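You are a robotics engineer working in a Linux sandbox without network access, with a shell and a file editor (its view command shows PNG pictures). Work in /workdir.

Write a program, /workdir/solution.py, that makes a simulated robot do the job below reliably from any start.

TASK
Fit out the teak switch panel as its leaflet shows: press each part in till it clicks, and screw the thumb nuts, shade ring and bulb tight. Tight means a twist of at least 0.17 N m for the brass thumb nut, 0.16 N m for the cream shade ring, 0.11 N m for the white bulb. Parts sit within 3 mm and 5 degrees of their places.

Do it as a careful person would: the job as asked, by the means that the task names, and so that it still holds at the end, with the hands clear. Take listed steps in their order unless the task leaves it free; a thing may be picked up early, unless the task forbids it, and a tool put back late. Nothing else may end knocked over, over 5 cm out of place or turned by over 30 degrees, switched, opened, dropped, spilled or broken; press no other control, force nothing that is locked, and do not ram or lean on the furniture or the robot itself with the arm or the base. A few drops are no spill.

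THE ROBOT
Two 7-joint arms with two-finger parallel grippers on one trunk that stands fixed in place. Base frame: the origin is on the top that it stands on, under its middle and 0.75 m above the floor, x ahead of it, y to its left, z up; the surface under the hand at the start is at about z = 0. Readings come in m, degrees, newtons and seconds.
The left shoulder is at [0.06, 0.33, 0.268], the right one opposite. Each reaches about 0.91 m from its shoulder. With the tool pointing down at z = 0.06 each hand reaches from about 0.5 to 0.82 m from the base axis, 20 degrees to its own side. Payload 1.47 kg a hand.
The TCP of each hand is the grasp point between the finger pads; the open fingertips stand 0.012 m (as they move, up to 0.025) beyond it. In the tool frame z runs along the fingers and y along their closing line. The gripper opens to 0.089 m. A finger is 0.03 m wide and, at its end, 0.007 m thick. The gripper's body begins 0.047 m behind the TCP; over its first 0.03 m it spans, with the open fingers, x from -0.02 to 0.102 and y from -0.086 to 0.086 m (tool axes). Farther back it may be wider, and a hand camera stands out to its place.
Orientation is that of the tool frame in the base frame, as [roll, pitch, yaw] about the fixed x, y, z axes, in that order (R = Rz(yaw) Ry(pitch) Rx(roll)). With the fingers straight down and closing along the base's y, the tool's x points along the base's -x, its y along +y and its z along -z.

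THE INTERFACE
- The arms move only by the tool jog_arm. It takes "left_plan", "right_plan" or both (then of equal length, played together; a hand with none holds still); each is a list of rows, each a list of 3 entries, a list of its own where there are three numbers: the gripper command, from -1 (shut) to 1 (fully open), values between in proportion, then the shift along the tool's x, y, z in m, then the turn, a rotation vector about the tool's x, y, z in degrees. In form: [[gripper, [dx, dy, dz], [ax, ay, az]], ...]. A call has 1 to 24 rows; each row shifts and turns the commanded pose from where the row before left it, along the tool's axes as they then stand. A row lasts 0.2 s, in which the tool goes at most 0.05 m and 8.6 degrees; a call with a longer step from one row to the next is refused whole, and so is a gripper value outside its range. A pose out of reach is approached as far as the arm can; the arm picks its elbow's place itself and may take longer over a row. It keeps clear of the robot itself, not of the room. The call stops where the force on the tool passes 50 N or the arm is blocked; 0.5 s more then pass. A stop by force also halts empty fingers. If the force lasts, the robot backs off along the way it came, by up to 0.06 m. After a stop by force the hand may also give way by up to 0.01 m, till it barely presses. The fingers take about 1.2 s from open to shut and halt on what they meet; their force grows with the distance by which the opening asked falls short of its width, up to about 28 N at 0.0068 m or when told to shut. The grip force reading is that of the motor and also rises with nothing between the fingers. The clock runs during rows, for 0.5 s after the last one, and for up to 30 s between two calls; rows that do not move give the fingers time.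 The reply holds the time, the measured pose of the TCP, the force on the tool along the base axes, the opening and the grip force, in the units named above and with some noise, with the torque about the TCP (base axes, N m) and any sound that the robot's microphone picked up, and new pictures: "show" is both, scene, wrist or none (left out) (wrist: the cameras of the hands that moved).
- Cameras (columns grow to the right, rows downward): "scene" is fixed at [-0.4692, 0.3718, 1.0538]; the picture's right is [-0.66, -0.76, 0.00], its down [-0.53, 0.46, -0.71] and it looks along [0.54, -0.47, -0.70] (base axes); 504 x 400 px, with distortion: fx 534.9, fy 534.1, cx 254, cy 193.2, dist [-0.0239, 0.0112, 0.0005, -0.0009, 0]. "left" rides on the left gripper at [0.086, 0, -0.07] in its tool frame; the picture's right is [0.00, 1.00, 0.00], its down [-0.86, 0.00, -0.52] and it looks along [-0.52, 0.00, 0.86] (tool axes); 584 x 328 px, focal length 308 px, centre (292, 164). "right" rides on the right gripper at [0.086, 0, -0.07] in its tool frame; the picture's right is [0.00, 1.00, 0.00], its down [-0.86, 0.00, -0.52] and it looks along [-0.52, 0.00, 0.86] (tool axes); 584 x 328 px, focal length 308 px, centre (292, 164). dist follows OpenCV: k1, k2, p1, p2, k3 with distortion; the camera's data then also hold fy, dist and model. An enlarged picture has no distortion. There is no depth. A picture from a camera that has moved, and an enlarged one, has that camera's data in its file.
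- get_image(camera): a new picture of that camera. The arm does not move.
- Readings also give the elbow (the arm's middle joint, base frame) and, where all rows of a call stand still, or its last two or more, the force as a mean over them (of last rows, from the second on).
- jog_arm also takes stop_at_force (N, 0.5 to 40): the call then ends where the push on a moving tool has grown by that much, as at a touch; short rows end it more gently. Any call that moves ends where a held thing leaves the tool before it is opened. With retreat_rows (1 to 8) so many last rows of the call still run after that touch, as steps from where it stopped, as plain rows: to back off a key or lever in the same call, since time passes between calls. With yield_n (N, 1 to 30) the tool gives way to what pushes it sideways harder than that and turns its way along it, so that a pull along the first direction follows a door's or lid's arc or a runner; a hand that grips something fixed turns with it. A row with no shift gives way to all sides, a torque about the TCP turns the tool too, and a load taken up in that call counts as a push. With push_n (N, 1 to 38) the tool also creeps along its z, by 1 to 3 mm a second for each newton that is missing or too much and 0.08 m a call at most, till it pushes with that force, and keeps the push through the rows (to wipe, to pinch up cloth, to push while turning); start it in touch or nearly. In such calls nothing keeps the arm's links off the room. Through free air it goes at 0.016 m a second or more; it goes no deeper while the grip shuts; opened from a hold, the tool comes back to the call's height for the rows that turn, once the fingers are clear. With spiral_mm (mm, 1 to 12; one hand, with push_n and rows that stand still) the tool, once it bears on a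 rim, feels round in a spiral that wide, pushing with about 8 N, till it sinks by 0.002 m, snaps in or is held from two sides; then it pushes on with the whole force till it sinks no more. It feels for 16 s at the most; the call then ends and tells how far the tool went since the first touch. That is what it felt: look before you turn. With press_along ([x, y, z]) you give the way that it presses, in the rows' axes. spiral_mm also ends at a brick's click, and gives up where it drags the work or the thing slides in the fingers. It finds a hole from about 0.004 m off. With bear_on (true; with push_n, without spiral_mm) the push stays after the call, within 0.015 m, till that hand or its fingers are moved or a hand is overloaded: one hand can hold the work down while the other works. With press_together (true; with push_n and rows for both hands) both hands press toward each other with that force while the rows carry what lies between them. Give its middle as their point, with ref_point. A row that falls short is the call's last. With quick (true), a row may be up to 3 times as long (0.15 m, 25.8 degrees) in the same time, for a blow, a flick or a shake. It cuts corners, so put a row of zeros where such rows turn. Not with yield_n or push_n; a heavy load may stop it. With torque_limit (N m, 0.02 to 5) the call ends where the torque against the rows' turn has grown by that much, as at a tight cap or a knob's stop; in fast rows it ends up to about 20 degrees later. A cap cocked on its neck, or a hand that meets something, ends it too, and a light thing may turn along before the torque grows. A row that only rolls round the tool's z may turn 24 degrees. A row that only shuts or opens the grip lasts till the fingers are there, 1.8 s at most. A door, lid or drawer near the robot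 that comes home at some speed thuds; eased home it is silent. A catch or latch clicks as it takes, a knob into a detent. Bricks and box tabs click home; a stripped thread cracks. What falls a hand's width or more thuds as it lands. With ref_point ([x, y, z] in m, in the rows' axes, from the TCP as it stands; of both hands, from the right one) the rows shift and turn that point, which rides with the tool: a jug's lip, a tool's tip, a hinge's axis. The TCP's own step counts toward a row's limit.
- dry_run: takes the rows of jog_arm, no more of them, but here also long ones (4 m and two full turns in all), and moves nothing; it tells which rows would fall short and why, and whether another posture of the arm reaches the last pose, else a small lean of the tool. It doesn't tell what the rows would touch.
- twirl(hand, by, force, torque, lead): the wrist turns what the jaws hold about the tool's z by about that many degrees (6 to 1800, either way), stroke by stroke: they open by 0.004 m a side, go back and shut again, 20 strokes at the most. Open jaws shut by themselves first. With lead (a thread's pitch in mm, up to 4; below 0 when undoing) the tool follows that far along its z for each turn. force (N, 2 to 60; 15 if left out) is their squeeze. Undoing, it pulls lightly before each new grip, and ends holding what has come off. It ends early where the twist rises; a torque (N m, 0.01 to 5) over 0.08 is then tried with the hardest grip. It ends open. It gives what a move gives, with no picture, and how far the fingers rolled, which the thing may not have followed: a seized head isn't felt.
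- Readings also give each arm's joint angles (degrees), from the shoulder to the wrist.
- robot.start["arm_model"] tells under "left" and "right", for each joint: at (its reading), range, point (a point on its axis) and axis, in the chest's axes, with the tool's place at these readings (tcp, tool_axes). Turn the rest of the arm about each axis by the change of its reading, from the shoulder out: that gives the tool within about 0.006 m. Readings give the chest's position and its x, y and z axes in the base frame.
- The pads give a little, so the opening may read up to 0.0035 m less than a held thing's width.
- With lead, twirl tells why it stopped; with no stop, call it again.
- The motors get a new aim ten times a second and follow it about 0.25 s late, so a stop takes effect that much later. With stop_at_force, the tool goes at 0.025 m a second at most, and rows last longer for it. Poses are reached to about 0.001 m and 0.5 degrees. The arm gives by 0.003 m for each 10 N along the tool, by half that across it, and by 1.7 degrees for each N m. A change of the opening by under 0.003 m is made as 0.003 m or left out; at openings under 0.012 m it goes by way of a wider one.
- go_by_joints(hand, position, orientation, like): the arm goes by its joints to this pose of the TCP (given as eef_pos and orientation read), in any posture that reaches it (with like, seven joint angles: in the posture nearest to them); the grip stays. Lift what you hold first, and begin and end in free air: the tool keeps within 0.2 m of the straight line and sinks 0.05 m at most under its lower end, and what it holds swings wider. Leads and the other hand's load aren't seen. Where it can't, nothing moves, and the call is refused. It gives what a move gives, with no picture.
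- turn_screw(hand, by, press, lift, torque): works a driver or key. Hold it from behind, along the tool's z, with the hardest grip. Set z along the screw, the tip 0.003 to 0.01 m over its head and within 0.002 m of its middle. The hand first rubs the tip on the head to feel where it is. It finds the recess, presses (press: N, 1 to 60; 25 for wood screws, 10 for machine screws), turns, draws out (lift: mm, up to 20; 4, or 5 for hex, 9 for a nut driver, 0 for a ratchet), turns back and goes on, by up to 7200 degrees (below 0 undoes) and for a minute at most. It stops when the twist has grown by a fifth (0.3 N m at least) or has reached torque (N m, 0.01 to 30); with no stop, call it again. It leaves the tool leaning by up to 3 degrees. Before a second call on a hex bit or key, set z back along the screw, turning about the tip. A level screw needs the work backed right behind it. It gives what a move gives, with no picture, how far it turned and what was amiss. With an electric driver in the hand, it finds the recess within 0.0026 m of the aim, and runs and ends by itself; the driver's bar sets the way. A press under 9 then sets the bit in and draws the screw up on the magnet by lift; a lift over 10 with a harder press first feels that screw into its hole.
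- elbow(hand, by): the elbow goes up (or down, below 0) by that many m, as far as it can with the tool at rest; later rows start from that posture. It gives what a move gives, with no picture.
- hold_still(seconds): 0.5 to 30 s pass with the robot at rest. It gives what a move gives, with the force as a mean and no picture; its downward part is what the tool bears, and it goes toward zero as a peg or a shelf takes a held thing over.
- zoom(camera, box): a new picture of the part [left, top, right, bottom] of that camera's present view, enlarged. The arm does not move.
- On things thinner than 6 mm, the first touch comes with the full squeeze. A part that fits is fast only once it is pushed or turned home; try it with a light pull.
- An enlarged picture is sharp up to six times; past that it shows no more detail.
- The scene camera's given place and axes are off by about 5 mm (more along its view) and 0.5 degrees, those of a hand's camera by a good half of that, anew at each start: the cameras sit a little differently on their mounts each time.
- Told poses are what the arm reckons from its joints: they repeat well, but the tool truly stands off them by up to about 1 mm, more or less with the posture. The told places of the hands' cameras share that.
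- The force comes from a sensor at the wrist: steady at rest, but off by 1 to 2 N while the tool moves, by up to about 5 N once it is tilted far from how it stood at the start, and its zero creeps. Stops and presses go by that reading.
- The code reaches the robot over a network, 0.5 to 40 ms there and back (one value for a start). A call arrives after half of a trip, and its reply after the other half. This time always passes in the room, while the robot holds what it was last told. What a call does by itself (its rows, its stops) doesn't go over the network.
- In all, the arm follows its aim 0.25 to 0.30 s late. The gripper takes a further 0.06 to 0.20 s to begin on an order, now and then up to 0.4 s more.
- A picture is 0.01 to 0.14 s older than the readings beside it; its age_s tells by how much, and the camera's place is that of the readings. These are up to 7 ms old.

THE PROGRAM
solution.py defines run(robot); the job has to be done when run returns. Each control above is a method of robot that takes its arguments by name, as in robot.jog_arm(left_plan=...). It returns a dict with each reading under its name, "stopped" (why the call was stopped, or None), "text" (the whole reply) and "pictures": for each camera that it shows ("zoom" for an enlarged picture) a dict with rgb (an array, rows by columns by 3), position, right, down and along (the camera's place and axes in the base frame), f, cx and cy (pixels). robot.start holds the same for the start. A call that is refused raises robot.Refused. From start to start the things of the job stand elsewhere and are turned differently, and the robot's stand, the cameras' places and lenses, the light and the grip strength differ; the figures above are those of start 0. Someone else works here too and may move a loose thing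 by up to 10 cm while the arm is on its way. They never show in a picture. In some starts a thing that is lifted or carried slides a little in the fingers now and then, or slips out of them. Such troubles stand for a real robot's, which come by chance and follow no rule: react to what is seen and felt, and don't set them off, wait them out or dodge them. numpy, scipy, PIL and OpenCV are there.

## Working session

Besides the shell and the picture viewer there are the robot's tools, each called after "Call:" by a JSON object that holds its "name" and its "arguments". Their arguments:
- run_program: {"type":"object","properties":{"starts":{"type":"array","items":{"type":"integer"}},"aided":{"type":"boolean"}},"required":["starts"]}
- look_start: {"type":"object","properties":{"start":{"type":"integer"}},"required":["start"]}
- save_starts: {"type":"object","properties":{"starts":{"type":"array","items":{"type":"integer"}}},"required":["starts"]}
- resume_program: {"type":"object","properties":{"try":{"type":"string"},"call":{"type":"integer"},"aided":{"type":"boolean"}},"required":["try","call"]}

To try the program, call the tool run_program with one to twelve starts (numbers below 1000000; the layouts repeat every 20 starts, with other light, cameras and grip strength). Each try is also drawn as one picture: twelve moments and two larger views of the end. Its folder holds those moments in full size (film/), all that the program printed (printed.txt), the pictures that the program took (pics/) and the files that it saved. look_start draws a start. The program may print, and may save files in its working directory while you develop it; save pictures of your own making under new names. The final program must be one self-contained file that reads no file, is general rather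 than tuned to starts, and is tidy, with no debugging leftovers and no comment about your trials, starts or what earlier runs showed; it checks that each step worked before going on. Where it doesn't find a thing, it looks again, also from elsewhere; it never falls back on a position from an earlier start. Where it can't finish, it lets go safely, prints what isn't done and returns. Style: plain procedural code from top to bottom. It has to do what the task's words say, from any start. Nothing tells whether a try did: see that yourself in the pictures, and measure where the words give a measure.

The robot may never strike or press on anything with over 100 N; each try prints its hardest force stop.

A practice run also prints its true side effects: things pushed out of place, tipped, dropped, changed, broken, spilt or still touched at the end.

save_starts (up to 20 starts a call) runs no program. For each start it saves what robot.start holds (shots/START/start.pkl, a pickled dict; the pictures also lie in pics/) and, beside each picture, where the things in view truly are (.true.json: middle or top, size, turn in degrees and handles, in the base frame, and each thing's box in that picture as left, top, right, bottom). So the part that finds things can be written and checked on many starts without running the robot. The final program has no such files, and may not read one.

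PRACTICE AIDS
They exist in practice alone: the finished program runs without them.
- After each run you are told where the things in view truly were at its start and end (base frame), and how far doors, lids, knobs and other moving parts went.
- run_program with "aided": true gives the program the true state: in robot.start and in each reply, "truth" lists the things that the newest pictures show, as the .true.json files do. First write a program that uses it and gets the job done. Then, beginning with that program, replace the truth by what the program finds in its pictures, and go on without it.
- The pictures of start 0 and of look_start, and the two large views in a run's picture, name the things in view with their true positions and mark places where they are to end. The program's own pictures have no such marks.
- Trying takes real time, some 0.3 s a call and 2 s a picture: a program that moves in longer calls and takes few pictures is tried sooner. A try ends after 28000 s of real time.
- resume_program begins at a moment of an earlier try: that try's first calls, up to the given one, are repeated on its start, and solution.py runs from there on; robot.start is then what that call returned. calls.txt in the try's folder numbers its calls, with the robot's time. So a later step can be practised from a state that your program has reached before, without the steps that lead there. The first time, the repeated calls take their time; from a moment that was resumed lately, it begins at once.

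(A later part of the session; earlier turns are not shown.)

```bash
cd /workdir/dev; cat p0.py
```

```text
from k1 import *

# ---------------------------------------------------------------- the parts (mm, z up from the foot)


def side_marks(width, places, breadth, low, high):
    """Outlines of the brass contacts on both long sides of a leg."""
    outlines = []
    for y in places:
        outline = np.array([[width / 2, y + dy * breadth / 2, z]
                            for dy, z in ((-1, low), (1, low), (1, high), (-1, high))]) * MM
        outlines += [outline, outline * [-1, -1, 1]]
    return outlines


def dome(radius, middle, height, angles):
    return [(radius * np.cos(a), middle + height * np.sin(a)) for a in np.radians(angles)]


def pins(radius, length):
    return [turned([(radius - 0.6, 0), (radius, 1), (radius, length)], x) for x in (-9.5, 9.5)]


def module_shape(top):
    return make_shape([block(20.2, 38.2, 0, 18, 1.5, (2, 0)), block(24, 46, 18, 30.2, 1.7, (1, 1)), top],
                      side_marks(20.2, (-10.1, 10.1), 5.4, 7.5, 12.3))


BOARD_TOP = 33
SLOTS = [-117 + 29 * number for number in range(7)]
STUDS = (-143, 83)
NEAR_ROW, FAR_ROW = -45, 38
BOARD = make_shape(
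    [block(330, 160, 0, BOARD_TOP, 4), turned([(27, BOARD_TOP), (27, 40.7), (23.5, 44.2)], 112, FAR_ROW),
     turned([(18, 44.2), (18, 66.5), (17, 67.5)], 112, FAR_ROW)]
    + [turned([(radius, low), (radius, high)], x, NEAR_ROW)
       for x in STUDS for radius, low, high in ((8, BOARD_TOP, 45.5), (2.8, 45.5, 68))],
    [oblong(21, 39, BOARD_TOP, x=x, y=NEAR_ROW) for x in SLOTS] + [oblong(39, 39, BOARD_TOP, x=134, y=NEAR_ROW)]
    + [oblong(47, 39, BOARD_TOP, x=x, y=FAR_ROW) for x in (-38, 26)]
    + [oblong(23, 45, BOARD_TOP, x=x, y=FAR_ROW) for x in (-135, -95)] + [circle(14.3, 67.5, 112, FAR_ROW)])
RACK = make_shape([block(170, 56, 0, 22, 3)],
                  [circle(13.7, 22, 58)] + [circle(3, 22, x + side) for x in (2, -60) for side in (-9.5, 9.5)])

# The least and the most by which a colour is lighter, warmer and greener than the table.
COLOURS = {"table": ((-0.8, -0.09, -0.03), (0.27, 0.09, 0.03)), "teak": ((-0.9, 0.15, -0.12), (0.2, 0.6, -0.02)),
           "oak": ((-0.6, 0.1, 0.0), (0.4, 0.6, 0.12)), "cream": ((0.12, -0.24, -0.02), (0.8, -0.05, 0.05)),
           "white": ((-0.2, -2, -0.25), (2, -0.2, 0.03)), "grey": ((-0.7, -0.6, -0.09), (0.45, -0.2, 0.02)),
           "black": ((-4, -0.7, -0.11), (0.0, -0.16, 0.02)), "plain": ((-4, -0.7, -0.11), (2, -0.16, 0.02)),
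           "brown": ((-2, -0.25, -0.22), (0.1, 0.55, -0.075)), "red": ((-2, 0, -1), (0.5, 2, -0.22)),
           "brass": ((-1.5, -0.3, 0.075), (1.5, 2, 0.6)), "green": ((-2, -0.9, 0.07), (1, -0.05, 1)),
           "blue": ((-1, -3, -0.5), (1, -0.62, 0.3)), "dark": ((-5, -2, -0.3), (-0.2, 2, 0.07))}


def side_grip(bearing, width, half, low, high, cost=0.0, middle=0):
    """Two opposite faces to hold a part by: how far apart, half their breadth, their lower and upper end, their middle."""
    return {"frame": turn("z", bearing), "width": width, "half": half, "low": low, "high": high, "cost": cost,
            "middle": middle, "deepest": low + 2}


def end_grip(length):
    """A hold on a plug that lies flat, between its pins and its head."""
    return dict(side_grip(0, length, 9, -3, 3, 3), frame=shift(z=length / 2 * MM) @ turn("x", 90), deepest=-99)


# "turns" is how many turns about z look alike (0: round), "entry" how far above its seat a part first touches (mm),
# "solid" how much of its outline its colour fills, "rests" what it can lie on, and "deck" the height of a flat top.
# "thread" holds the pitch (mm), the twist to ask for (N m), the squeeze (N) and the thread's length (mm).
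MODULE_GRIPS = [side_grip(0, 46, 11, 18, 30), side_grip(90, 24, 22, 18, 30)]
SWITCH = {"shape": module_shape(block(13, 23.6, 30.2, 44, 2, (0, 1), 1.2)), "turns": 2, "entry": 17.5,
          "grips": MODULE_GRIPS + [side_grip(90, 12.6, 10, 31, 44, 0.8), side_grip(0, 23, 5, 31, 44, 1.5)]}
SOCKET = {"shape": make_shape([block(45.5, 37.6, 0, 17.7, 1.5, (1.5, 0)), block(52, 46, 17.7, 30, 3)],
                              [circle(2.75, 30, x) for x in (-9.5, 9.5)] + [circle(2.4, 30.2, 0, y) for y in (-17, 17)]),
          "turns": 2, "rests": "foot flank side head", "entry": 17.5,
          "grips": [side_grip(0, 46, 23, 18, 30), side_grip(90, 52, 20, 18, 30)]}
KINDS = {
    "board": {"shape": BOARD, "colour": "teak", "turns": 1, "solid": 0.6, "deck": BOARD_TOP,
              "grips": [dict(side_grip(0, 36, 2, 46, 66), frame=shift(112 * MM, FAR_ROW * MM) @ turn("z", bearing))
                        for bearing in range(0, 180, 30)]},
    "rack": {"shape": RACK, "colour": "oak", "turns": 1, "solid": 0.5, "deck": 22},
    "cover strip": {"shape": make_shape([block(250, 54, 0, 10, 4.4)],
                                        [oblong(16, 28, 10, x=29 * number) for number in range(-3, 4)]
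                                        + [circle(3.1, 10, x) for x in (-113, 113)]),
                    "colour": "cream", "turns": 2, "solid": 0.6, "deck": 10, "entry": 23,
                    "grips": [side_grip(0, 54, 20, 0, 10, (x / 35) ** 2 + abs(x) / 100, x) for x in range(-100, 101, 25)]},
    "red module": dict(SWITCH, colour="red"),
    "white module": dict(SWITCH, colour="white"),
    "brown module": dict(SWITCH, colour="brown"),
    "bell module": {"shape": module_shape(turned([(6.3, 30.2), (6, 43), (5.2, 44)])), "colour": "black", "turns": 2,
                    "entry": 17.5, "grips": MODULE_GRIPS + [side_grip(bearing, 12.3, 2, 31, 44, 2) for bearing in (0, 90)]},
    "thumb nut": {"shape": make_shape([turned([(7.6, 0), (7.6, 6.5)]), turned([(11.3, 6.5), (11.3, 18.3)])],
                                      [circle(3.5, 18.3), circle(3.5, 0)[::-1]]),
                  "colour": "brass", "turns": 0, "rests": "foot side head", "entry": 12, "thread": (1.0, 0.24, 15, 6),
                  "grips": [side_grip(0, 23.7, 2, 6.5, 18)]},
    "fuse carrier": {"shape": make_shape([block(22.3, 44.3, 0, 18, 1.5, (1.5, 0)), block(28, 52, 18, 29.5, 3.2, (1.2, 1.8)),
                                          block(15.8, 41.2, 29.5, 44.2, 4, (0, 1.5), 1)],
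                                         side_marks(22.3, (-14, 14), 7, 4.5, 14)
                                         + [circle(4.6, 44.4, 0, y) for y in (-11, 11)]),
                     "colour": "white", "turns": 2, "entry": 17.5,
                     "grips": [side_grip(0, 52, 11, 18, 29), side_grip(90, 28, 23, 18, 29),
                               side_grip(90, 15.5, 17, 30, 44, 0.6), side_grip(0, 41, 5, 30, 44, 1)]},
    "white socket": dict(SOCKET, colour="white"),
    "brown socket": dict(SOCKET, colour="brown"),
    "shade ring": {"shape": make_shape([turned([(26.6, 0), (26.6, 16)])], [circle(19.6, 16), circle(19.6, 0)[::-1]]),
                   "colour": "cream", "turns": 0, "rests": "foot side", "solid": 0.3, "entry": 23,
                   "thread": (2.0, 0.23, 15, 3.5), "grips": [side_grip(0, 53.5, 2, 1, 16)]},
    "regulator": {"shape": make_shape([block(37.5, 37.5, 0, 18, 1.5, (1.5, 0)), block(46, 46, 18, 30, 3.4, (1, 1)),
                                       turned([(3, 30), (3, 41), (2, 42)])]),
                  "colour": "grey", "turns": 4, "rests": "foot side", "entry": 17.5,
                  "grips": [side_grip(bearing, 46, 20, 18, 30) for bearing in (0, 90)]},
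    "bulb": {"shape": make_shape([turned([(11.1, 0), (12.6, 2), (12.6, 21.5)]),
                                  turned([(13.5, 21.5), (15.8, 32.8), (18.8, 41.8)]),
                                  turned([(18.8, 41.8)] + dome(23.2, 54.4, 23.8, [-18, 0, 20, 40, 60, 80]))]),
             "colour": "white", "turns": 0, "rests": "foot side", "entry": 21, "thread": (3.0, 0.16, 12, 6),
             "grips": [side_grip(0, 45.8, 3, 46, 62)]},
    "knob": {"shape": make_shape([turned([(13.8, 0), (12.7, 19.6)])], [circle(9.2, 19.6), circle(3.2, 0)[::-1]]),
             "colour": "plain", "turns": 0, "rests": "foot side head", "solid": 0.7, "entry": 11,
             "grips": [side_grip(0, 28, 2, 2, 20)]},
    "charger": {"shape": make_shape(pins(1.9, 16.5) + [block(36, 22, 16.5, 60, 4, (1.5, 1.5))]), "colour": "black",
                "turns": 2, "rests": "side flank head", "entry": 16, "plug": True,
                "grips": [side_grip(90, 36, 9, 19, 58), side_grip(0, 22, 15, 19, 58), end_grip(60)]},
    "night light": {"shape": make_shape(pins(2.3, 15.6) + [block(36, 25.6, 15.6, 36, 5.6, (2.1, 2.6)),
                                                           turned([(12.4, 36)] + dome(12.1, 50, 11.4, [0, 25, 50, 75]))]),
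                    "colour": "green", "turns": 2, "rests": "foot side flank", "entry": 16, "plug": True,
                    "grips": [side_grip(90, 36, 9, 17, 34), side_grip(0, 26, 14, 17, 34), end_grip(62)]},
}

# The leaflet's steps: the parts of each, and where their feet sit on the board (x, y, z in mm).
ROW = ["red", "white", "white", "brown", "white", "brown", "bell"]
STEPS = [[(colour + " module", (x, NEAR_ROW, 15)) for colour, x in zip(ROW, SLOTS)],
         [("cover strip", (-30, NEAR_ROW, 46))],
         [("thumb nut", (x, NEAR_ROW, 56)) for x in STUDS],
         [("fuse carrier", (x, FAR_ROW, 15)) for x in (-135, -95)],
         [("white socket", (-38, FAR_ROW, 15.5)), ("brown socket", (26, FAR_ROW, 15.5))],
         [("shade ring", (112, FAR_ROW, 44.2)), ("regulator", (134, NEAR_ROW, 15))],
         [("bulb", (112, FAR_ROW, 46)), ("knob", (134, NEAR_ROW, 45.5))],
         [("charger", (-38, FAR_ROW, 29.5)), ("night light", (26, FAR_ROW, 29.5))]]


def rest_poses(name):
    """The ways a kind of thing can lie on a level face, the usual one first, each with the headings that tell it apart."""
    kind = KINDS[name]
    shape, turns = kind["shape"], kind["turns"]
    if "deck" in kind:
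        return [(np.eye(4), np.arange(0, 360 / turns, 3))]
    planes = ConvexHull(shape["points"]).equations
    ways = {"foot": np.eye(4), "side": turn("x", 90), "head": turn("x", 180), "flank": turn("y", 90)}
    rests = []
    for way in [ways[word] for word in kind.get("rests", "foot flank side").split()]:
        rate = planes[:, :3] @ -way[2, :3]
        face = planes[np.argmax(rate / -(planes[:, :3] @ shape["middle"] + planes[:, 3]))]
        pose = np.eye(4)
        pose[:3, :3] = Rotation.align_vectors([-UP], [way[:3, :3] @ face[:3]])[0].as_matrix() @ way[:3, :3]
        pose = shift(*-carried(pose, shape["middle"])[:2], -face[3]) @ pose
        level = abs(pose[2, 2]) > 0.99
        rests.append((pose, np.arange(0, (360 / turns if turns else 1) if level else 360, 12)))
    return rests


PARTS = [name for name in KINDS if "deck" not in KINDS[name]]
RESTS = {name: rest_poses(name) for name in KINDS}
```

```bash
cd /workdir/dev; sed -n 1,330p j0.py
```

```text
from l0 import *

# ---------------------------------------------------------------- taking and leaving parts

COLUMN_BERTH = 0.08


def still_held():
    held = state["held"]
    return abs(finger_gap(held["hand"]) - held["width"] + 0.001) < 0.005


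def pick_up(thing, plan):
    """Makes sure that a part still lies before the hand, grips it, draws it clear of the columns and lifts it."""
    hand, name = plan["hand"], thing["kind"]
    state["misses"] += 1
    view = snap(hand)
    others = [other for other in state["things"] if other is not thing and other["kind"] != "clutter"]
    seen = rated(name, thing["pose"], [view], [covered(view, others, 1)], (7, 5, 4, 3, 2, 1.5))
    moved, turned_by = np.linalg.norm(middle_of(seen) - middle_of(thing)), apart(seen["pose"], thing["pose"])[1]
    log("HOVER", name, f"sure {seen['sure']:.2f} share {seen['share']:.2f}", (middle_of(seen) - middle_of(thing)) * 1000, round(turned_by, 1))  # DEV
    if seen["sure"] < 0.2 or moved > 0.007 or (turned_by > 10 and KINDS[name]["turns"]):
        raise Setback(f"the {name} isn't as it was")
    thing["pose"] = seen["pose"]
    tool = pick_pose(thing["pose"], plan)
    if not jog(hand, [tool @ shift(z=-0.032)], rest=0):
        raise Setback("the arm was stopped over a part")
    if not jog(hand, [tool], rest=0, stop_at_force=5):
        if apart(tool, tool_pose(hand))[0] > 0.003:
            jog(hand, [state["aim"][hand] @ shift(z=-0.05)])
            raise Setback(f"the fingers met something at the {name}")
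        jog(hand, [raised(state["aim"][hand], 0.001)], rest=0)
    set_fingers(hand, 0)
    if abs(finger_gap(hand) - plan["width"] + 0.001) > 0.005:
        set_fingers(hand, max(plan["opening"], finger_gap(hand) + 0.006))
        rise(hand, 0.06)
        raise Setback(f"the fingers didn't get the {name}")
    forget([thing])
    state["misses"] = 0
    state["held"] = {"thing": thing, "hand": hand, "hold": plan["hold"], "width": plan["width"], "rolls": plan.get("rolls", [0])}
    for shoulder in SHOULDER.values():
        offsets = (carried(thing["pose"], skin(thing["shape"])) - shoulder)[:, :2]
        nearest = offsets[np.linalg.norm(offsets, axis=1).argmin()]
        if np.linalg.norm(nearest) < COLUMN_BERTH:
            jog(hand, [shift(*nearest * (COLUMN_BERTH / np.linalg.norm(nearest) - 1), 0.008) @ state["aim"][hand]], pace=0.008)
    if not rise(hand, 0.05) or not still_held():
        raise Setback(f"the {name} didn't come up")


def let_go(pose):
    """Opens the fingers a little, leaves the part at this pose and draws back."""
    held = state["held"]
    set_fingers(held["hand"], held["width"] + 0.008)
    held["thing"].update(pose=pose, guesses=[held["thing"]])
    state["things"].append(held["thing"])
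    state["held"] = None
    rise(held["hand"], 0.06)


def sight_held():
    """A view of the held part, after which its place between the fingers and the tool's own pose are known."""
    hand = state["held"]["hand"]
    view = snap(hand)
    if not still_held() or fit_held(view) < 0.2:
        raise Setback("the part isn't seen between the fingers")
    return view


def room_for(goal):
    """Whether the held part can be left at this pose, as it now sits in the fingers."""
    held = state["held"]
    tool = raised(goal @ held["hold"], 0.0015)
    return np.isfinite(crowding(held["hand"], tool, held["width"] + 0.008, held["width"], surroundings()))


def set_down(goal):
    held = state["held"]
    hand = held["hand"]
    reach(hand, raised(goal @ held["hold"], 0.035), [goal @ held["hold"]])
    sight_held()
    if not room_for(goal):
        raise Setback("the part has slid too far to be set down there")
    tool = goal @ held["hold"]
    if not jog(hand, [raised(tool, 0.035), raised(tool, 0.012)], rest=0):
        raise Setback("the arm was stopped over the table")
    jog(hand, [raised(tool, -0.004)], pace=0.002, rest=0, stop_at_force=3)
    if tool_pose(hand)[2, 3] > tool[2, 3] + 0.006:
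        raise Setback("something lies where the part was to go")
    let_go(goal)


def put_aside():
    """Sets the held part down wherever there is room; if there is none, lowers it till it rests and lets go."""
    held = state["held"]
    thing = dict(held["thing"], pose=tool_pose(held["hand"]) @ inverse(held["hold"]))
    plans = [dict(held, rolls=[0], goal=shift(*spot) @ turn("z", angle) @ landing, cost=cost + (slant(landing @ held["hold"]) / 30) ** 2)
             for spot, cost in free_spots(thing, middle_of(thing)) for landing in resting_poses(thing["kind"])
             for angle in range(0, 360, 30) if slant(landing @ held["hold"]) < 62]
    for plan in itertools.islice(cheapest_first(plans, *placing(surroundings())), 0, 40, 8):
        try:
            return set_down(plan["goal"])
        except Setback:
            hold(held["hand"], 4)
            if not still_held():
                return note_loss()
            rise(held["hand"], 0.03)
    jog(held["hand"], [raised(tool_pose(held["hand"]), 0.005 - tool_pose(held["hand"])[2, 3])], pace=0.005, stop_at_force=3)
    let_go(tool_pose(held["hand"]) @ inverse(held["hold"]))


def note_loss():
    """Remembers that the held part fell, and about where to look for it."""
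    held = state["held"]
    place = tool_pose(held["hand"])[:2, 3]
    held["thing"].update(pose=shift(*place) @ RESTS[held["thing"]["kind"]][0][0], guesses=[held["thing"]], sure=0.9)
    state["things"].append(held["thing"])
    state["held"] = None
    state["lost"].add(held["thing"]["kind"])


def recover():
    """After a setback: leaves the hand empty and in free air."""
    hand = state["busy"]
    if state["held"]:
        hold(hand, 6)
        if not still_held():
            note_loss()
    if tool_pose(hand)[2, 3] < 0.13:
        rise(hand, 0.04)
    if state["held"]:
        put_aside()


def fingertip_places(thing, axes, way):
    """Where shut fingertips that stand so can begin to slide a thing this way, on its top or behind it. Each place
    comes with a cost for the risk that the thing tips or slips off."""
    points = carried(thing["pose"], thing["shape"]["points"])
    base = np.r_[middle_of(thing)[:2], points[:, 2].min()]
    points, fingers = points - base, carried(axes, gripper_points(0, 0)[0])
    height, foot = points[:, 2].max(), points[points[:, 2] < 0.0015]
    tip = fingers[fingers[:, 2] < fingers[:, 2].min() + MM].mean(0)
    fingers, on_top = fingers - tip, shift(*(base - tip + height * UP)) @ axes
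    if not way.any():
        return [(on_top, True, 0)]
    lever, across = max((foot @ way).max(), MM), np.cross(UP, way)
    low = fingers[fingers[:, 2] < height - 0.003]
    front = low[low @ way > (low @ way).max() - 0.002]
    start = way * ((points @ way).min() - (low @ way).max() - 0.003) - across * (front @ across).mean() + 0.003 * UP
    places = [(shift(*(base - tip + start)) @ axes, False,
               1 + 4 * np.exp(-np.ptp(front @ across) / 0.01) + (front[:, 2].min() / lever) ** 2)]
    pads_touch = abs(axes[2, 1]) < 0.01
    return places + [(on_top, True, slant(axes) / 5 + 2 * (height / lever) ** 2)] * int(pads_touch)


def fingertip_plans(thing, steps):
    """Ways to slide a thing with shut fingertips by one of these steps, or with no step to press on it, best first."""
    def room_among(obstacles):
        return remembering(lambda hand, tool: strain_at(hand, tool) + crowding(hand, raised(tool, 0.002), 0, 0, obstacles))

    room, room_later, plans = room_among(surroundings()), room_among(surroundings(thing)), []
    leans = [(0, 0), *itertools.product((10, 20, 30, 40, 50), range(0, 360, 45))]
    for way, same_way in itertools.groupby(steps, lambda step: tuple((step[0] / (np.linalg.norm(step[0]) or 1)).round(3))):
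        same_way = list(same_way)
        for bearing, (tilt, roll) in itertools.product(range(0, 360, 30), leans):
            axes = turn("z", bearing) @ turn("y", tilt) @ turn("z", roll) @ turn("x", 180)
            plans += [{"hand": hand, "tool": tool, "on top": on_top, "step": step,
                       "cost": cost + risk + (tilt / 20) ** 2 + (hand != state["busy"])}
                      for tool, on_top, risk in fingertip_places(thing, axes, np.array(way))
                      for step, cost in same_way for hand in state["calibrated"]]
    return cheapest_first(plans, lambda plan: room(plan["hand"], plan["tool"]), lambda plan: max(
        room_later(plan["hand"], shift(*plan["step"] * share) @ plan["tool"]) for share in (0.5, 1)))


def touch(thing, tried, steps=((np.zeros(3), 0),)):
    """Sets shut fingertips on the top of a thing, or behind it. Returns the plan by which they came."""
    plans = (plan for plan in fingertip_plans(thing, steps) if not tried_before(tried, plan["hand"], plan["tool"]))
    for plan in itertools.islice(plans, 16):
        hand, tool = plan["hand"], plan["tool"]
        tried.append((hand, tool))
        use(hand)
        set_fingers(hand, 0)
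        work = [raised(tool, 0.008) @ shift(z=-0.05), raised(tool, 0.008), tool, shift(*plan["step"]) @ tool]
        if attainable(hand, *work) and travel(hand, work[0], work[1:]):
            jog(hand, [work[1], raised(tool, -0.004 * plan["on top"])], pace=0.004, rest=0, stop_at_force=4)
            if above(hand, tool) < 0.005:
                return plan
            rise(hand, 0.05)
    raise Setback(f"no fingertip gets to the {thing['kind']}")


def drag_steps(thing):
    """Steps by which a thing can slide to where it has more room, each with the cost of taking it up from there."""
    others = [{"shape": shape, "pose": pose} for shape, pose in surroundings(thing)]
    others = [other for other in others if gap_between(thing, other, 0.15) < 0.15]
    reaches = np.array([0.03 if other["shape"]["high"][2] > 0.1 else 0.01 for other in others])
    choices = grasps(thing["kind"], thing["pose"], thing["pose"], HANDS, GENTLE)
    now, steps = np.array([gap_between(thing, other, 0.15) for other in others]), []
    for angle in range(0, 360, 30 if thing["kind"] in PARTS else 15):
        for length in (0.01, 0.016, 0.022, 0.03, 0.045, 0.06, 0.08, 0.1):
            step = turn("z", angle)[:3, 0] * length
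            moved = dict(thing, pose=shift(*step) @ thing["pose"])
            later = np.array([gap_between(moved, other, 0.15) for other in others])
            if np.any(later < np.minimum(now - 0.0005, 0.005)) or (step[0] < 0 and middle_of(moved)[0] < 0.05):
                break
            gain = np.sum(reaches * (np.exp(-now / reaches) - np.exp(-later / reaches))) - 0.02 * length
            if gain > 0 or length > 0.04:
                pick = next(cheapest_first(choices, *picking(moved["pose"], surroundings(thing))), None)
                steps += [(step, (1.5 * pick["cost"] if pick else 25) - 200 * gain)] if pick or gain > 0 else []
    return steps


def drag_clear(thing, tried):
    """Slides a thing away from what hems it in."""
    state["misses"] = 0
    plan = touch(thing, tried, drag_steps(thing))
    hand, end = plan["hand"], shift(*plan["step"]) @ state["aim"][plan["hand"]]
    log("DRAG", thing["kind"], hand, plan["step"], round(slant(plan["tool"])), plan["on top"])  # DEV
    if plan["on top"]:
        push(hand, 6, 3)
        jog(hand, [end], pace=0.005, push_n=6, press_along=(-tool_pose(hand)[2, :3]).tolist())
        state["aim"][hand] = tool_pose(hand)
    else:
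        jog(hand, [end], pace=0.005, stop_at_force=6)
        jog(hand, [shift(*plan["step"] * -0.004 / np.linalg.norm(plan["step"])) @ state["aim"][hand]])
    rise(hand, 0.04)
    thing["pose"] = shift(*plan["step"]) @ thing["pose"]


# ---------------------------------------------------------------- fitting parts to the board


def find_board_again():
    board = the("board")
    view = view_of(middle_of(board), 0.33)
    fits = [board_fit(view, pose, (4, 3, 2, 1.5, 1, 1)) for pose in guesses_at("board", view, view["centre"], 130)
            if apart(pose, board["pose"])[1] < 60]
    share, pose = max(fits, key=lambda fit: fit[0], default=(0, None))
    if share <= 0.3:
        raise Setback("the board isn't to be seen")
    move_board(pose)


def line_up(seat):
    """Brings the held part just over its seat, by what the hand's camera shows of both. Returns the tool's pose home."""
    held = state["held"]
    hand, entry = held["hand"], KINDS[held["thing"]["kind"]]["entry"] * MM
    near = False
    for _ in range(6):
        home = the("board")["pose"] @ seat @ held["hold"]
        if not near:
            reach(hand, raised(home, entry + 0.03), [home @ turn("z", roll) for roll in held["rolls"]])
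        view = sight_held()
        near = follow_board(view)
        if not near:
            find_board_again()
            continue
        home = the("board")["pose"] @ seat @ held["hold"]
        off_axis = np.linalg.norm(held["hold"][:2, 3]) > 0.003 or slant(home) > 4
        if not room_for(the("board")["pose"] @ seat) or (off_axis and len(held["rolls"]) > 1):
            raise Setback("the part has slid too far for its seat")
        over = raised(home, entry + 0.007)
        distance, angle = apart(over, view["tool"])
        log("LINE", (over[:3, 3] - view["tool"][:3, 3]) * 1000, round(angle, 2))  # DEV
        if distance < 0.002 and angle < 1.5:
            return home
        level = raised(over, max(0, view["tool"][2, 3] - over[2, 3]))
        if not in_reach(hand, [level, home]) or not jog(hand, [level, over], pace=0.012):
            raise Setback("the arm can't get to the seat")
    raise Setback("the part can't be lined up")


def above(hand, home):
    return tool_pose(hand)[2, 3] - home[2, 3]


def lower(home, rim, force):
    """Lowers the held part till it bears; on the rim, it feels round for the way in. Tells whether it is past the rim."""
    hand = state["held"]["hand"]
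    jog(hand, [raised(home, above(hand, home)), raised(home, -0.002)], pace=0.003, rest=0, stop_at_force=force / 2 + 1)
    heights = [np.inf, above(hand, home)]
    for _ in range(6):
        push(hand, force)
        heights.append(above(hand, home))
        if heights[-1] <= rim or heights[-3] - heights[-1] < 0.0025:
            break
    log("LOW", (tool_pose(hand)[:3, 3] - home[:3, 3]) * 1000)  # DEV
    if above(hand, home) > rim:
        push(hand, force, 10, spiral_mm=3)
        log("SPIRAL", (tool_pose(hand)[:3, 3] - home[:3, 3]) * 1000)  # DEV
    return above(hand, home) <= rim


def height_seen(thing):
    """How far a part stands above its seat, as the busy hand's camera sees it; None if it isn't seen there."""
    view = snap(state["busy"])
    forget([thing])
    follow_board(view)
    thing["pose"] = the("board")["pose"] @ thing["seat"]
    fits = [fit_shape(thing["shape"], raised(thing["pose"], height * MM), [view], (0.3, 0.3, 3, 0, 0, 0), surroundings()[3:])
            for height in (0, 3, 6, 10)]
    state["things"].append(thing)
    pose, share, _ = max(fits, key=lambda fit: fit[1])
    log("SEEN", thing["kind"], [(round((f[0][2, 3] - thing["pose"][2, 3]) * 1000, 1), round(float(f[1]), 2)) for f in fits])  # DEV
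    return pose[2, 3] - thing["pose"][2, 3] if share > 0.25 else None


def leave_seated(seat, fast):
    thing = state["held"]["thing"]
    thing.update(seat=seat, fast=fast)
    let_go(the("board")["pose"] @ seat)
    return thing


def press_in(seat, home):
    """Presses the held part into its seat till it clicks. Returns it once it is in; if it isn't, it is still held."""
    hand, kind = state["held"]["hand"], KINDS[state["held"]["thing"]["kind"]]
    clicks = state["clicks"]
    if not lower(home, kind["entry"] * MM - 0.004, 12) and state["clicks"] == clicks:
        return None
    for force in (19, 26, 26, 33):
        if state["clicks"] == clicks:
            push(hand, force)
    log("PRESSED", (tool_pose(hand)[:3, 3] - home[:3, 3]) * 1000, state["clicks"] - clicks)  # DEV
    if state["clicks"] == clicks:
        foot = inverse(the("board")["pose"] @ seat) @ sight_held()["tool"] @ inverse(state["held"]["hold"])
        log("FOOT", foot[:3, 3] * 1000, slant(foot @ turn("x", 180)))  # DEV
        if foot[2, 3] > 0.003 and (np.linalg.norm(foot[:2, 3]) > 0.004 or slant(foot @ turn("x", 180)) > 7):
            return None
    thing = leave_seated(seat, state["clicks"] > clicks)
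    height_seen(thing)  # DEV
```

```bash
cd /workdir/dev; sed -n 330,661p j0.py
```

```text
    height_seen(thing)  # DEV
    return thing


def lay_on(seat, home):
    """Lays the held strip over the modules and studs. Returns it once it lies flat; if it doesn't, it is still held."""
    held = state["held"]
    if not lower(home, 0.003, 10):
        return None
    corners = carried(sight_held()["tool"] @ inverse(held["hold"]), held["thing"]["shape"]["points"])
    log("LAID", (corners[:, 2].max() - seat[2, 3] - held["thing"]["shape"]["high"][2]) * 1000)  # DEV
    if corners[:, 2].max() > seat[2, 3] + held["thing"]["shape"]["high"][2] + 0.005:
        return None
    return leave_seated(seat, True)


def screw_tight(hand, thing, home):
    """Turns the part between the fingers stroke by stroke, from where the tool stands down to home. Tells whether the
    twist rose to what was asked."""
    pitch, torque, squeeze, length = KINDS[thing["kind"]]["thread"]
    height = min(above(hand, home), length * MM)
    for _ in range(int((length / pitch + 3) * 360 / STROKE)):
        reply = call("twirl", hand=hand, by=STROKE, force=squeeze, torque=torque, lead=pitch)
        state["aim"][hand], state["grip"][hand] = tool_pose(hand), grip_command(finger_gap(hand))
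        if reply["stopped"]:
            log("SCREWED", (tool_pose(hand)[:3, 3] - home[:3, 3]) * 1000, reply["stopped"], thing.get("wound"))  # DEV
            return "torque asked for" in reply["stopped"]
        thing["wound"] = thing.get("wound", 0) + pitch * STROKE / 360 / length
        height = max(0, height - pitch * MM * STROKE / 360)
        if not jog(hand, [raised(home, height)]):
            break
    return False


def is_down(thing, height):
    """Whether a part has gone all the way: by the share of its thread that it has run down, or by the height seen."""
    return thing.get("wound", 0) > 0.8 or (height or 0) < 0.003


def screw_on(seat, home):
    """Screws the held part on. Returns it once it is on its thread; if it isn't, it is still held."""
    hand, thing = state["held"]["hand"], state["held"]["thing"]
    kind = KINDS[thing["kind"]]
    if not lower(home, min(kind["thread"][3] + 3, kind["entry"] - 4.3) * MM, 6):
        return None
    foot = tool_pose(hand) @ inverse(state["held"]["hold"])
    tight = screw_tight(hand, thing, shift(*foot[:2, 3], home[2, 3]) @ turn("z", heading(home[:, 0])) @ turn("x", 180))
    leave_seated(seat, False)
    thing["fast"] = is_down(thing, height_seen(thing)) and tight
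    return thing


def install(seat):
    """Puts the held part on its seat. Tells whether it is fast there."""
    held = state["held"]
    kind = KINDS[held["thing"]["kind"]]
    method = screw_on if "thread" in kind else lay_on if "deck" in kind else press_in
    for _ in range(3):
        if method(seat, line_up(seat)):
            return held["thing"]["fast"]
        rise(held["hand"], 0.03)
    raise Setback(f"the {held['thing']['kind']} doesn't go in")


def press_home(thing, tried):
    """Presses on a seated part with the fingertips."""
    clicks = state["clicks"]
    plan = touch(thing, tried)
    hand = plan["hand"]
    for force in (20, 28, 36):
        if state["clicks"] == clicks:
            push(hand, force, 8)
    log("TOP", above(hand, plan["tool"]) * 1000, state["clicks"] - clicks)  # DEV
    rise(hand, 0.06)
    set_fingers(hand, WIDEST)
    return state["clicks"] > clicks


def screw_home(thing, tried):
    """Takes a seated part between the fingers again and screws it on."""
    name, seat = thing["kind"], thing["pose"]
    plans = cheapest_first(seat_grasps(name, seat, seat), *placing(surroundings(thing)))
    plan = next((plan for plan in plans if not tried_before(tried, plan["hand"], plan["goal"] @ plan["hold"])), None)
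    if not plan:
        raise Setback(f"no hand gets at the {name}")
    hand, home = plan["hand"], plan["goal"] @ plan["hold"]
    tried.append((hand, home))
    use(hand)
    set_fingers(hand, plan["width"] + 0.012)
    reach(hand, raised(home, 0.05), [home, home @ turn("z", STROKE)])
    height = height_seen(thing)
    home = thing["pose"] @ inverse(seat) @ home
    down = height is not None and jog(hand, [raised(home, 0.05), raised(home, max(0, height))], stop_at_force=5)
    tight = down and screw_tight(hand, thing, home)
    rise(hand, 0.06)
    return tight


def make_fast(thing, tried):
    """Another go at a part that is on its seat but not fast. If it isn't seen there, it counts as loose again."""
    done = (screw_home if "thread" in KINDS[thing["kind"]] else press_home)(thing, tried)
    height = height_seen(thing)
    if height is None and not done:
        del thing["seat"]
        state["lost"].add(thing["kind"])
    thing["fast"] = done and is_down(thing, height)
    return thing["fast"]


# ---------------------------------------------------------------- the job


def nearness(thing):
    """How likely it is, by where a thing lies, that it belongs to this job and not to other work further along."""
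    x, y, _ = middle_of(thing) - middle_of(the("board"))
    return np.exp(-(np.hypot(x, y) / 0.8) ** 4 - (max(y, 0) / 0.6) ** 8)


def promise(thing, name):
    """How likely a thing that was seen is a part of this kind."""
    alike = KINDS[thing["kind"]]["colour"] == KINDS[name]["colour"]
    return nearness(thing) * max([guess["sure"] for guess in thing["guesses"] if guess["kind"] == name], default=0.1 * alike)


def locate_strip():
    strip = the("cover strip")
    views = [look_at(middle_of(strip), 0.3)] if strip else []
    for wider in (False, True):
        if strip and strip["sure"]:
            return strip
        forget([strip])
        strip = find_flat("cover strip", survey_views() if wider else views)
        state["things"] += [strip] if strip else []
    if not strip:
        raise Setback("the cover strip isn't to be seen")
    return strip


def locate(name):
    """A loose part of this kind, just seen from near. Where it isn't as last seen, the search grows wider."""
    if name == "cover strip":
        return locate_strip()
    for search in range(2):
        if search:
            state["lost"].add(name)
            take_stock(survey_views(), work_zone())
        tried = []
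        for _ in range(4):
            likely = [thing for thing in loose_parts() if promise(thing, name) > 0.05
                      and all(np.linalg.norm(middle_of(thing) - place) > 0.015 for place in tried)]
            if not likely:
                break
            tried.append(middle_of(max(likely, key=lambda thing: promise(thing, name))))
            look_at(tried[-1])
            there = [thing for thing in loose_parts() if np.linalg.norm(middle_of(thing) - tried[-1]) < 0.07]
            log("LOOK", name, tried[-1], [(t["kind"], round(float(t["sure"]), 2), round(float(t["pose"][2, 2]), 1), np.round((middle_of(t) - tried[-1]) * 1000).tolist(), [(g["kind"], round(float(g["sure"]), 2)) for g in t["guesses"] if g["kind"] != t["kind"]][:1]) for t in there])  # DEV
            found = [thing for thing in there if thing["kind"] == name and promise(thing, name) > 0.3]
            if found:
                return max(found, key=lambda thing: thing["sure"] - 3 * np.linalg.norm(middle_of(thing) - tried[-1]))
            look_at(tried[-1], 0.36)
    remote = [thing for thing in loose_parts() if thing["kind"] == name and thing["sure"] > 0.53]
    if not remote:
        raise Setback(f"no {name} is to be seen")
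    return max(remote, key=lambda thing: promise(thing, name))


def wanted_parts():
    """The loose things that are likeliest to be the parts still missing on the board; others are left alone."""
    wanted = []
    for name in PARTS:
        missing = sum(kind == name for step in STEPS for kind, _ in step)
        missing -= sum(thing["kind"] == name and "seat" in thing for thing in state["things"])
        wanted += sorted((thing for thing in loose_parts() if thing["kind"] == name),
                         key=lambda thing: -promise(thing, name))[:missing]
    return wanted


def tried_before(tried, hand, tool):
    return any(hand == other_one and apart(tool, other)[0] < 0.006 and apart(tool, other)[1] < 8 for other_one, other in tried)


def untried(plans, thing, tried):
    """Those plans that don't take or leave the part much as one that was tried before."""
    return (plan for plan in plans if not tried_before(tried, plan["hand"], pick_pose(thing["pose"], plan))
            and not tried_before(tried, plan["hand"], plan["goal"] @ plan["hold"]))


def approach(plans, thing, tried):
    """Takes the open hand to a part by the first of these plans that the robot reckons it can go through with. Returns
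    that plan; None if there is none, or if the fingers keep missing, as at a part that leans on something."""
    for plan in itertools.islice(untried(plans, thing, tried), 16 if state["misses"] < 2 else 0):
        hand, tool, later = plan["hand"], pick_pose(thing["pose"], plan), plan["goal"] @ plan["hold"]
        use(hand)
        if abs(finger_gap(hand) - plan["opening"]) > 0.004:
            set_fingers(hand, plan["opening"])
        state["grip"][hand] = grip_command(plan["opening"])
        onward = attainable(hand, raised(later, 0.05), *(later @ turn("z", roll) for roll in plan.get("rolls", [0])))
        tried.append((hand, tool if onward else later))
        log("REHEARSED", hand, round(plan["cost"], 1), onward)  # DEV
        if onward and attainable(hand, tool) and travel(hand, tool @ shift(z=-BACK), [tool, raised(tool, 0.03)]):
            return plan
    return None


def slide_board(seat, tried):
    """Takes the board by its lamp holder and slides it a little, so that a hand can work upright at a seat."""
    board = the("board")
    step = min((upright_step(hand, seat) for hand in state["calibrated"]), key=np.linalg.norm)
    plans = [dict(grasp, goal=shift(*step) @ board["pose"])
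             for grasp in grasps("board", board["pose"], board["pose"], state["calibrated"], GENTLE)]
    plan = approach(cheapest_first(plans, *picking(board["pose"], surroundings()), *placing(trunk())), board, tried)
    if not plan or np.linalg.norm(step) > 0.04 or not follow_board(snap(plan["hand"])):
        raise Setback("the board can't be brought within reach")
    hand, tool = plan["hand"], board["pose"] @ plan["hold"]
    log("SLIDE", hand, step, round(slant(tool)))  # DEV
    if jog(hand, [tool @ shift(z=-0.032)], rest=0) and jog(hand, [tool], stop_at_force=5):
        set_fingers(hand, 0)
        jog(hand, [shift(*step) @ tool], pace=0.004, stop_at_force=15)
        set_fingers(hand, plan["opening"])
        move_board(shift(*(tool_pose(hand) - tool)[:2, 3]) @ board["pose"])
    rise(hand, 0.07)
    if not follow_board(snap(hand)):
        find_board_again()


def move_away(thing, tried, instead=None):
    """Takes a part that is in the way to a free spot. If it can't be gripped, it is dragged, or another thing instead."""
    look_at(middle_of(thing))
    thing = min(loose_parts(), key=lambda other: np.linalg.norm(middle_of(other) - middle_of(thing)), default=None)
    if not any(thing is other for other in wanted_parts()):
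        raise Setback("what was in the way isn't there now")
    plan = approach(ferry_plans(thing, None, free_spots(thing, middle_of(thing))), thing, tried)
    if not plan:
        return drag_clear(instead or thing, tried)
    log_plan("AWAY", thing, plan)  # DEV
    pick_up(thing, plan)
    set_down(plan["goal"])


def in_the_way(thing, seat, spots, others, tried):
    """The one among other parts that keeps the hand from a plan that would else be good; None if there is none."""
    plans = itertools.chain(direct_plans(thing, seat, STEEP, others), ferry_plans(thing, seat, spots, others))
    plan = next(untried(plans, thing, tried), None)
    if not plan:
        return None
    points = np.vstack([carried(tool, hand_points(plan["opening"]))
                        for tool in (pick_pose(thing["pose"], plan), plan["goal"] @ plan["hold"])])
    rooms = [clearance(points, [(other["shape"], other["pose"])], 0.1) for other in others]
    return others[np.argmin(rooms)] if min(rooms, default=1) < 0.004 else None


def work_on(name, place, tried):
    """Makes the next move toward fitting a part: clears its way, shifts it to where it can be held well, or fits it.
    Tells whether it is now fitted."""
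    board = the("board")["pose"]
    seat = board @ shift(*np.array(place) * MM)
    if "thread" in KINDS[name] and not screwing_hands(seat, 0.011):
        slide_board(seat, tried)
        return False
    for thing in state["things"]:
        if thing["kind"] == name and "seat" in thing and np.allclose(thing["seat"][:3, 3], np.array(place) * MM):
            return make_fast(thing, tried)
    thing = locate(name)
    others = [other for other in wanted_parts() if other is not thing]
    for other in others:
        on_strip = name == "cover strip" and gap_between(other, thing) < 0.003
        if on_strip or gap_between(other, dict(thing, pose=raised(seat, 0.015))) < 0.002:
            move_away(other, tried, thing if on_strip else None)
            return False
    spots = free_spots(thing, seat[:3, 3]) if name in PARTS else []
    plan = (approach(direct_plans(thing, seat, GENTLE), thing, tried) or approach(ferry_plans(thing, seat, spots), thing, tried)
            or approach(direct_plans(thing, seat, STEEP), thing, tried))
    if not plan:
        hindrance = in_the_way(thing, seat, spots, others, tried)
        if hindrance:
            move_away(hindrance, tried)
            return False
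        plan = approach(ferry_plans(thing, None, spots), thing, tried)
    if not plan:
        drag_clear(thing, tried)
        tried.clear()
        return False
    log_plan("PLAN", thing, plan)  # DEV
    pick_up(thing, plan)
    tried.append((plan["hand"], plan["goal"] @ plan["hold"]))
    if plan["seating"]:
        return install(inverse(board) @ plan["goal"])
    set_down(plan["goal"])
    return False


def fit_part(name, place):
    """Fits one part, beginning afresh after each setback. Tells whether it sits."""
    tried = []
    for _ in range(14):
        try:
            if work_on(name, place, tried):
                state["lost"] = {thing["kind"] for thing in wanted_parts() if lies_over(the("board"), middle_of(thing))}
                return True
        except (Setback, state["robot"].Refused) as trouble:
            print(f"{name}: {trouble}")
            log("SETBACK", name, trouble)  # DEV
            recover()
    return False


def run(robot):
    state.update(robot=robot, reading=robot.start)
    for hand in HANDS:
        state["aim"][hand], state["grip"][hand] = tool_pose(hand), 1.0
        state["mount"][hand] = state["told mount"][hand] = inverse(tool_pose(hand)) @ told_camera(robot.start["pictures"][hand])
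    undone = [part for step in STEPS for part in step]
    try:
        survey()
        log_things()  # DEV
        for step in STEPS:
            for part in step:
                log("=====", part, round(state["reading"]["clock"]), round(time.process_time()))  # DEV
                if fit_part(*part):
                    undone.remove(part)
            if any(part in undone for part in step):
                break
    except (Setback, robot.Refused) as trouble:
        print("Stopped:", trouble)
    finally:  # DEV
        dump()  # DEV
    for hand in HANDS:
        try:
            park(hand)
        except (Setback, robot.Refused):
            rise(hand, 0.1)
    print("Not done: " + ", ".join(name for name, _ in undone) if undone else "All parts are fitted.")
```

```bash
cd /workdir/dev; cat l0.py
```

```text
from d0 import *

# ---------------------------------------------------------------- looking round

PICTURE = [0, 0, 584, 328]
SURVEY = {"left": (0.04, 0.27, 0.50), "right": (-0.17, -0.40, -0.62, -0.84)}


def snap(hand):
    """A view from a hand's camera. It is taken as an enlargement, which has no distortion."""
    hold(hand, 1)
    state["aim"][hand] = tool_pose(hand)
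    reply = state["robot"].zoom(camera=hand, box=PICTURE)
    view = make_view(reply["pictures"]["zoom"], hand, tool_pose(hand), finger_gap(hand))
    keep_shot(reply, view)  # DEV
    return view


def aimed(hand, place, distance, bearing, tilt, aside=0):
    """The tool's pose at which the hand's camera sees a place from that far, so many degrees off its middle."""
    tool = turn("z", bearing) @ turn("y", tilt) @ turn("x", 180)
    return shift(*(place - carried(tool @ state["mount"][hand] @ turn("y", aside), [0, 0, distance]))) @ tool


def look_poses(place, distance, hands):
    """Poses from which a hand has a free view down on a place, best first."""
    obstacles = surroundings()
    patch = place + np.vstack([circle(35, 0)[::4], [[0, 0, 0]]])
    tall = [(shape, pose) for shape, pose in obstacles if shape["high"][2] > 0.2]

    def hindrance(option):
        if clearance(carried(option["tool"], np.vstack(gripper_points(WIDEST, WIDEST))), obstacles, 0.02) < 0.015:
            return np.inf
        eye = (option["tool"] @ state["mount"][option["hand"]])[:3, 3]
        hidden = np.any([hidden_by(shape, pose, eye, patch, 0) for shape, pose in tall], 0)
        return 8 * hidden.mean() + crowding(option["hand"], option["tool"], WIDEST, WIDEST, obstacles)

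    options = []
    for hand, bearing, tilt, aside, more in itertools.product(hands, range(0, 360, 20), (0, 15, 31, -15, -27), (0, -22, 22),
                                                              (0, 0.05)):
        tool = aimed(hand, place, distance + more, bearing, STRAIGHT_DOWN + tilt, aside)
        options.append({"hand": hand, "tool": tool, "cost": (tilt / 20) ** 2 + (aside / 15) ** 2 + 30 * more
                        + 1.2 * (hand != state["busy"]) + apart(tool, state["aim"][hand])[1] / 300})
    return cheapest_first(options, lambda option: strain_at(option["hand"], option["tool"]), hindrance)


def view_from(hand, tool, lowest=0.0):
    """Takes a hand to a pose and gives its view from there; None if it can't get there."""
    if not state["held"]:
        state["grip"][hand] = 1.0
    use(hand)
    if not travel(hand, tool, lowest=lowest):
        log("NO VIEW")  # DEV
        return None
    if not state["held"] and finger_gap(hand) < WIDEST - 0.003:
        set_fingers(hand, WIDEST)
    return snap(hand)


def view_of(place, distance):
    hands = [state["held"]["hand"]] if state["held"] else HANDS
    for option in itertools.islice(look_poses(place, distance, hands), 0, 24, 3):
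        view = view_from(option["hand"], option["tool"])
        if view:
            return view
    raise Setback("no hand can look there")


def survey_views():
    """Views straight down on all of the table."""
    views = []
    for hand, stops in SURVEY.items():
        for y in stops:
            views.append(view_from(hand, aimed(hand, np.array([0.31, y, 0]), 0.4, -90, STRAIGHT_DOWN), 0.25))
    return [view for view in views if view]


def fit_mount(hand, views):
    """Finds how a hand's camera really sits, from views of the board from several sides. Tells whether they agree."""
    board, told = the("board"), state["told mount"][hand]
    posed = free_pose(BOARD, board["pose"], (8, 8, 0, 0, 0, 1.5))

    def mount(amounts):
        return told @ step_pose(amounts[:6] * np.repeat([0.003, np.radians(0.3)], 3))

    def arrange(amounts):
        return [view["camera"] @ inverse(view["tool"] @ mount(amounts)) @ posed(amounts[6:]) for view in views]

    amounts, share, _ = fit_edges([(BOARD, view, view["robot"]) for view in views], arrange, 9,
                                  (9, 8, 7, 6, 5, 4, 3, 2, 1.5, 1.5, 1, 1))
    log("MOUNT", hand, len(views), amounts.round(2), round(share, 2))  # DEV
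    if share < 0.35:
        return False
    state["mount"][hand], board["pose"] = mount(amounts), posed(amounts[6:])
    return True


def calibrate(hand, overviews):
    """Looks at the board from several sides, so that this hand's camera can guide parts into it."""
    board = the("board")["pose"]
    along = np.clip(carried(inverse(board), SHOULDER[hand])[0], -0.09, 0.09)
    tools = []
    for option in look_poses(carried(board, [along, 0, BOARD_TOP * MM]), 0.21, [hand]):
        if option["cost"] > 7 or len(tools) == 4:
            break
        if all(apart(option["tool"], other)[1] > 65 for other in tools):
            tools.append(option["tool"])
    if len(tools) < 3:
        return
    views = [view_from(hand, tool, 0.2) for tool in sorted(tools, key=lambda tool: posture_at(hand, tool)["joints"][6])]
    views = [view for view in views if view]
    if len(views) >= 3 and fit_mount(hand, views + [view for view in overviews if view["hand"] == hand]):
        state["calibrated"].append(hand)
        for view in overviews:
            view["camera"] = view["tool"] @ state["mount"][view["hand"]]


def explained(views):
    """The table's cells that known things hide in any of the views."""
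    return np.any([from_above(view, sum(silhouette(view, *item) for item in surroundings())) for view in views], 0)


def take_stock(views, zone):
    """Replaces what is known of the loose things in a zone of the table by what these views show."""
    def inside(thing):
        return zone[footprint(thing)].mean() > 0.5 if footprint(thing).any() else False

    bare = seen_as("table", views)
    forget([thing for thing in loose_parts() if inside(thing)])
    doubtful = [thing for thing in state["things"] if thing["kind"] == "clutter" and inside(thing)]
    forget(doubtful)
    find_parts(views, zone)
    clear = bare | grown(explained(views), 2)
    state["things"] += [thing for thing in doubtful if clear[footprint(thing)].mean() < 0.6]
    state["bare"] |= bare


def mark_clutter(views):
    """Adds what is neither table nor a known thing as a thing to keep clear of; a wide one may also be tall."""
    seen = np.any([from_above(view, view["open"]) for view in views], 0)
    unknown = seen & state["top"] & ~state["bare"] & ~grown(explained(views), 3)
    for places in patches(grown(grown(unknown, -1), 1), 0.00012):
        height = 0.16 if len(places) * CELL ** 2 > 0.002 else 0.03
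        state["things"].append(clutter(np.vstack([places, places + height * UP]), "clutter"))


def survey():
    """Finds the table's edge, the stands, the board and all that lies about, and calibrates the cameras."""
    views = survey_views()
    if not views:
        raise Setback("the table can't be looked at")
    state["bare"] = seen_as("table", views)
    state["top"] = table_top(state["bare"])
    stands = find_stands(seen_as("white", views) & ~state["bare"] & state["top"])
    board = find_flat("board", views)
    if not board:
        raise Setback("the board isn't to be seen")
    state["things"] = [dict(board, seat=np.eye(4))] + stands
    for hand in HANDS[::-1]:
        calibrate(hand, views)
    if not state["calibrated"]:
        raise Setback("no camera could be calibrated")
    state["things"] += [thing for thing in (find_flat("rack", views), find_flat("cover strip", views)) if thing]
    take_stock(views, work_zone())
    mark_clutter(views)


def work_zone():
    return state["top"] & (np.abs(CELLS[..., 1] - the("board")["pose"][1, 3]) < 0.66)


def look_at(place, distance=0.22):
    """Takes a fresh look at what lies round a place. Returns the view."""
    view = view_of(place, distance)
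    for thing in state["things"]:
        if thing["kind"] in ("rack", "cover strip") and "seat" not in thing and shows(view, thing, 20):
            seen = rated(thing["kind"], thing["pose"], [view], [~view["open"]], (6, 4, 3, 2, 1.5, 1))
            thing.update(seen if seen["sure"] > 0.3 else {"sure": 0.0})
    take_stock([view], near_cells(place, 0.42 * distance) & grown(from_above(view, view["open"]), -3) & state["top"]
               | near_cells(place, 0.04))
    return view


def board_fit(view, pose, reaches):
    """The share of their edges seen, and the pose, at which the board and what sits on it best match a view."""
    fixed = [thing for thing in state["things"] if "seat" in thing]
    posed = free_pose(BOARD, pose, (5, 5, 0, 0, 0, 1))
    hiding = view["robot"] + [(thing["shape"], pose @ thing["seat"]) for thing in fixed]
    hiding += [(thing["shape"], thing["pose"]) for thing in loose_parts()]
    if state["held"]:
        hiding.append((dict(state["held"]["thing"]["shape"], halo=MM), view["tool"] @ inverse(state["held"]["hold"])))
    amounts, share, _ = fit_edges([(thing["shape"], view, hiding) for thing in fixed],
                                  lambda amounts: [posed(amounts) @ thing["seat"] for thing in fixed], 3, reaches)
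    return share, posed(amounts)


def follow_board(view):
    """Follows the board, which slides at a light push, to where a view shows it. Tells whether it is seen."""
    before = pose = the("board")["pose"]
    for _ in range(3):
        starts = [pose] + [shift(*0.0065 * turn("z", angle)[:2, 0]) @ pose for angle in range(0, 360, 60)]
        fits = [board_fit(view, start, (7, 5, 4, 3, 2, 1.5)) for start in starts]
        share, pose = board_fit(view, max(fits, key=lambda fit: fit[0] - 5 * apart(fit[1], before)[0])[1], (2, 1.5, 1, 1))
        if apart(pose, starts[0])[0] < 0.002:
            break
    log("BOARD", ((pose - before)[:2, 3] * 1000).round(2), round(apart(pose, before)[1], 2), round(share, 2), [round(float(f[0]), 2) for f in fits])  # DEV
    if share > 0.3:
        move_board(pose)
    return share > 0.3


def move_board(pose):
    for thing in state["things"]:
        if "seat" in thing:
            thing["pose"] = pose @ thing["seat"]


def fit_held(view):
    """Finds how the held part really sits between the fingers. Returns the share of its edges seen."""
    held = state["held"]
    shape, pose = held["thing"]["shape"], view["tool"] @ inverse(held["hold"])
    spread = (3, 0.7, 1.5, 2 if held["thing"]["kind"] == "bulb" else 0, 2.5, 0)
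    fits = []
    for along, deeper, pitch in itertools.product((0, -5, 5, -10, 10), (0, 5, -5, 10), (0, -14, 14, -28, 28)):
        slid = view["tool"] @ shift(along * MM, 0, deeper * MM + 0.01) @ turn("y", pitch) @ shift(z=-0.01)
        fits.append(fit_shape(shape, slid @ inverse(held["hold"]), [view], spread, surroundings()[3:],
                              (6, 5, 4, 3, 2, 1.5, 1, 1), view["tool"]))
        if fits[0][1] > (0.66 if "plug" in KINDS[held["thing"]["kind"]] else 0.5):
            break
    middle = shift(*shape["middle"])
    best, share, _ = max(fits, key=lambda fit: fit[1] - np.dot(apart(fit[0] @ middle, pose @ middle), (20, 0.004)))
    step = pose_step(inverse(view["tool"]) @ best @ shift(*shape["middle"]) @ inverse(inverse(view["tool"]) @ pose @ shift(*shape["middle"])))  # DEV
    log("HELD", held["thing"]["kind"], (carried(inverse(view["tool"]) @ best, shape["middle"]) - carried(inverse(held["hold"]), shape["middle"])).round(5) * 1000, np.degrees(step[3:]).round(1), round(share, 2), len(fits))  # DEV
    held["hold"] = inverse(best) @ view["tool"]
    return share
```

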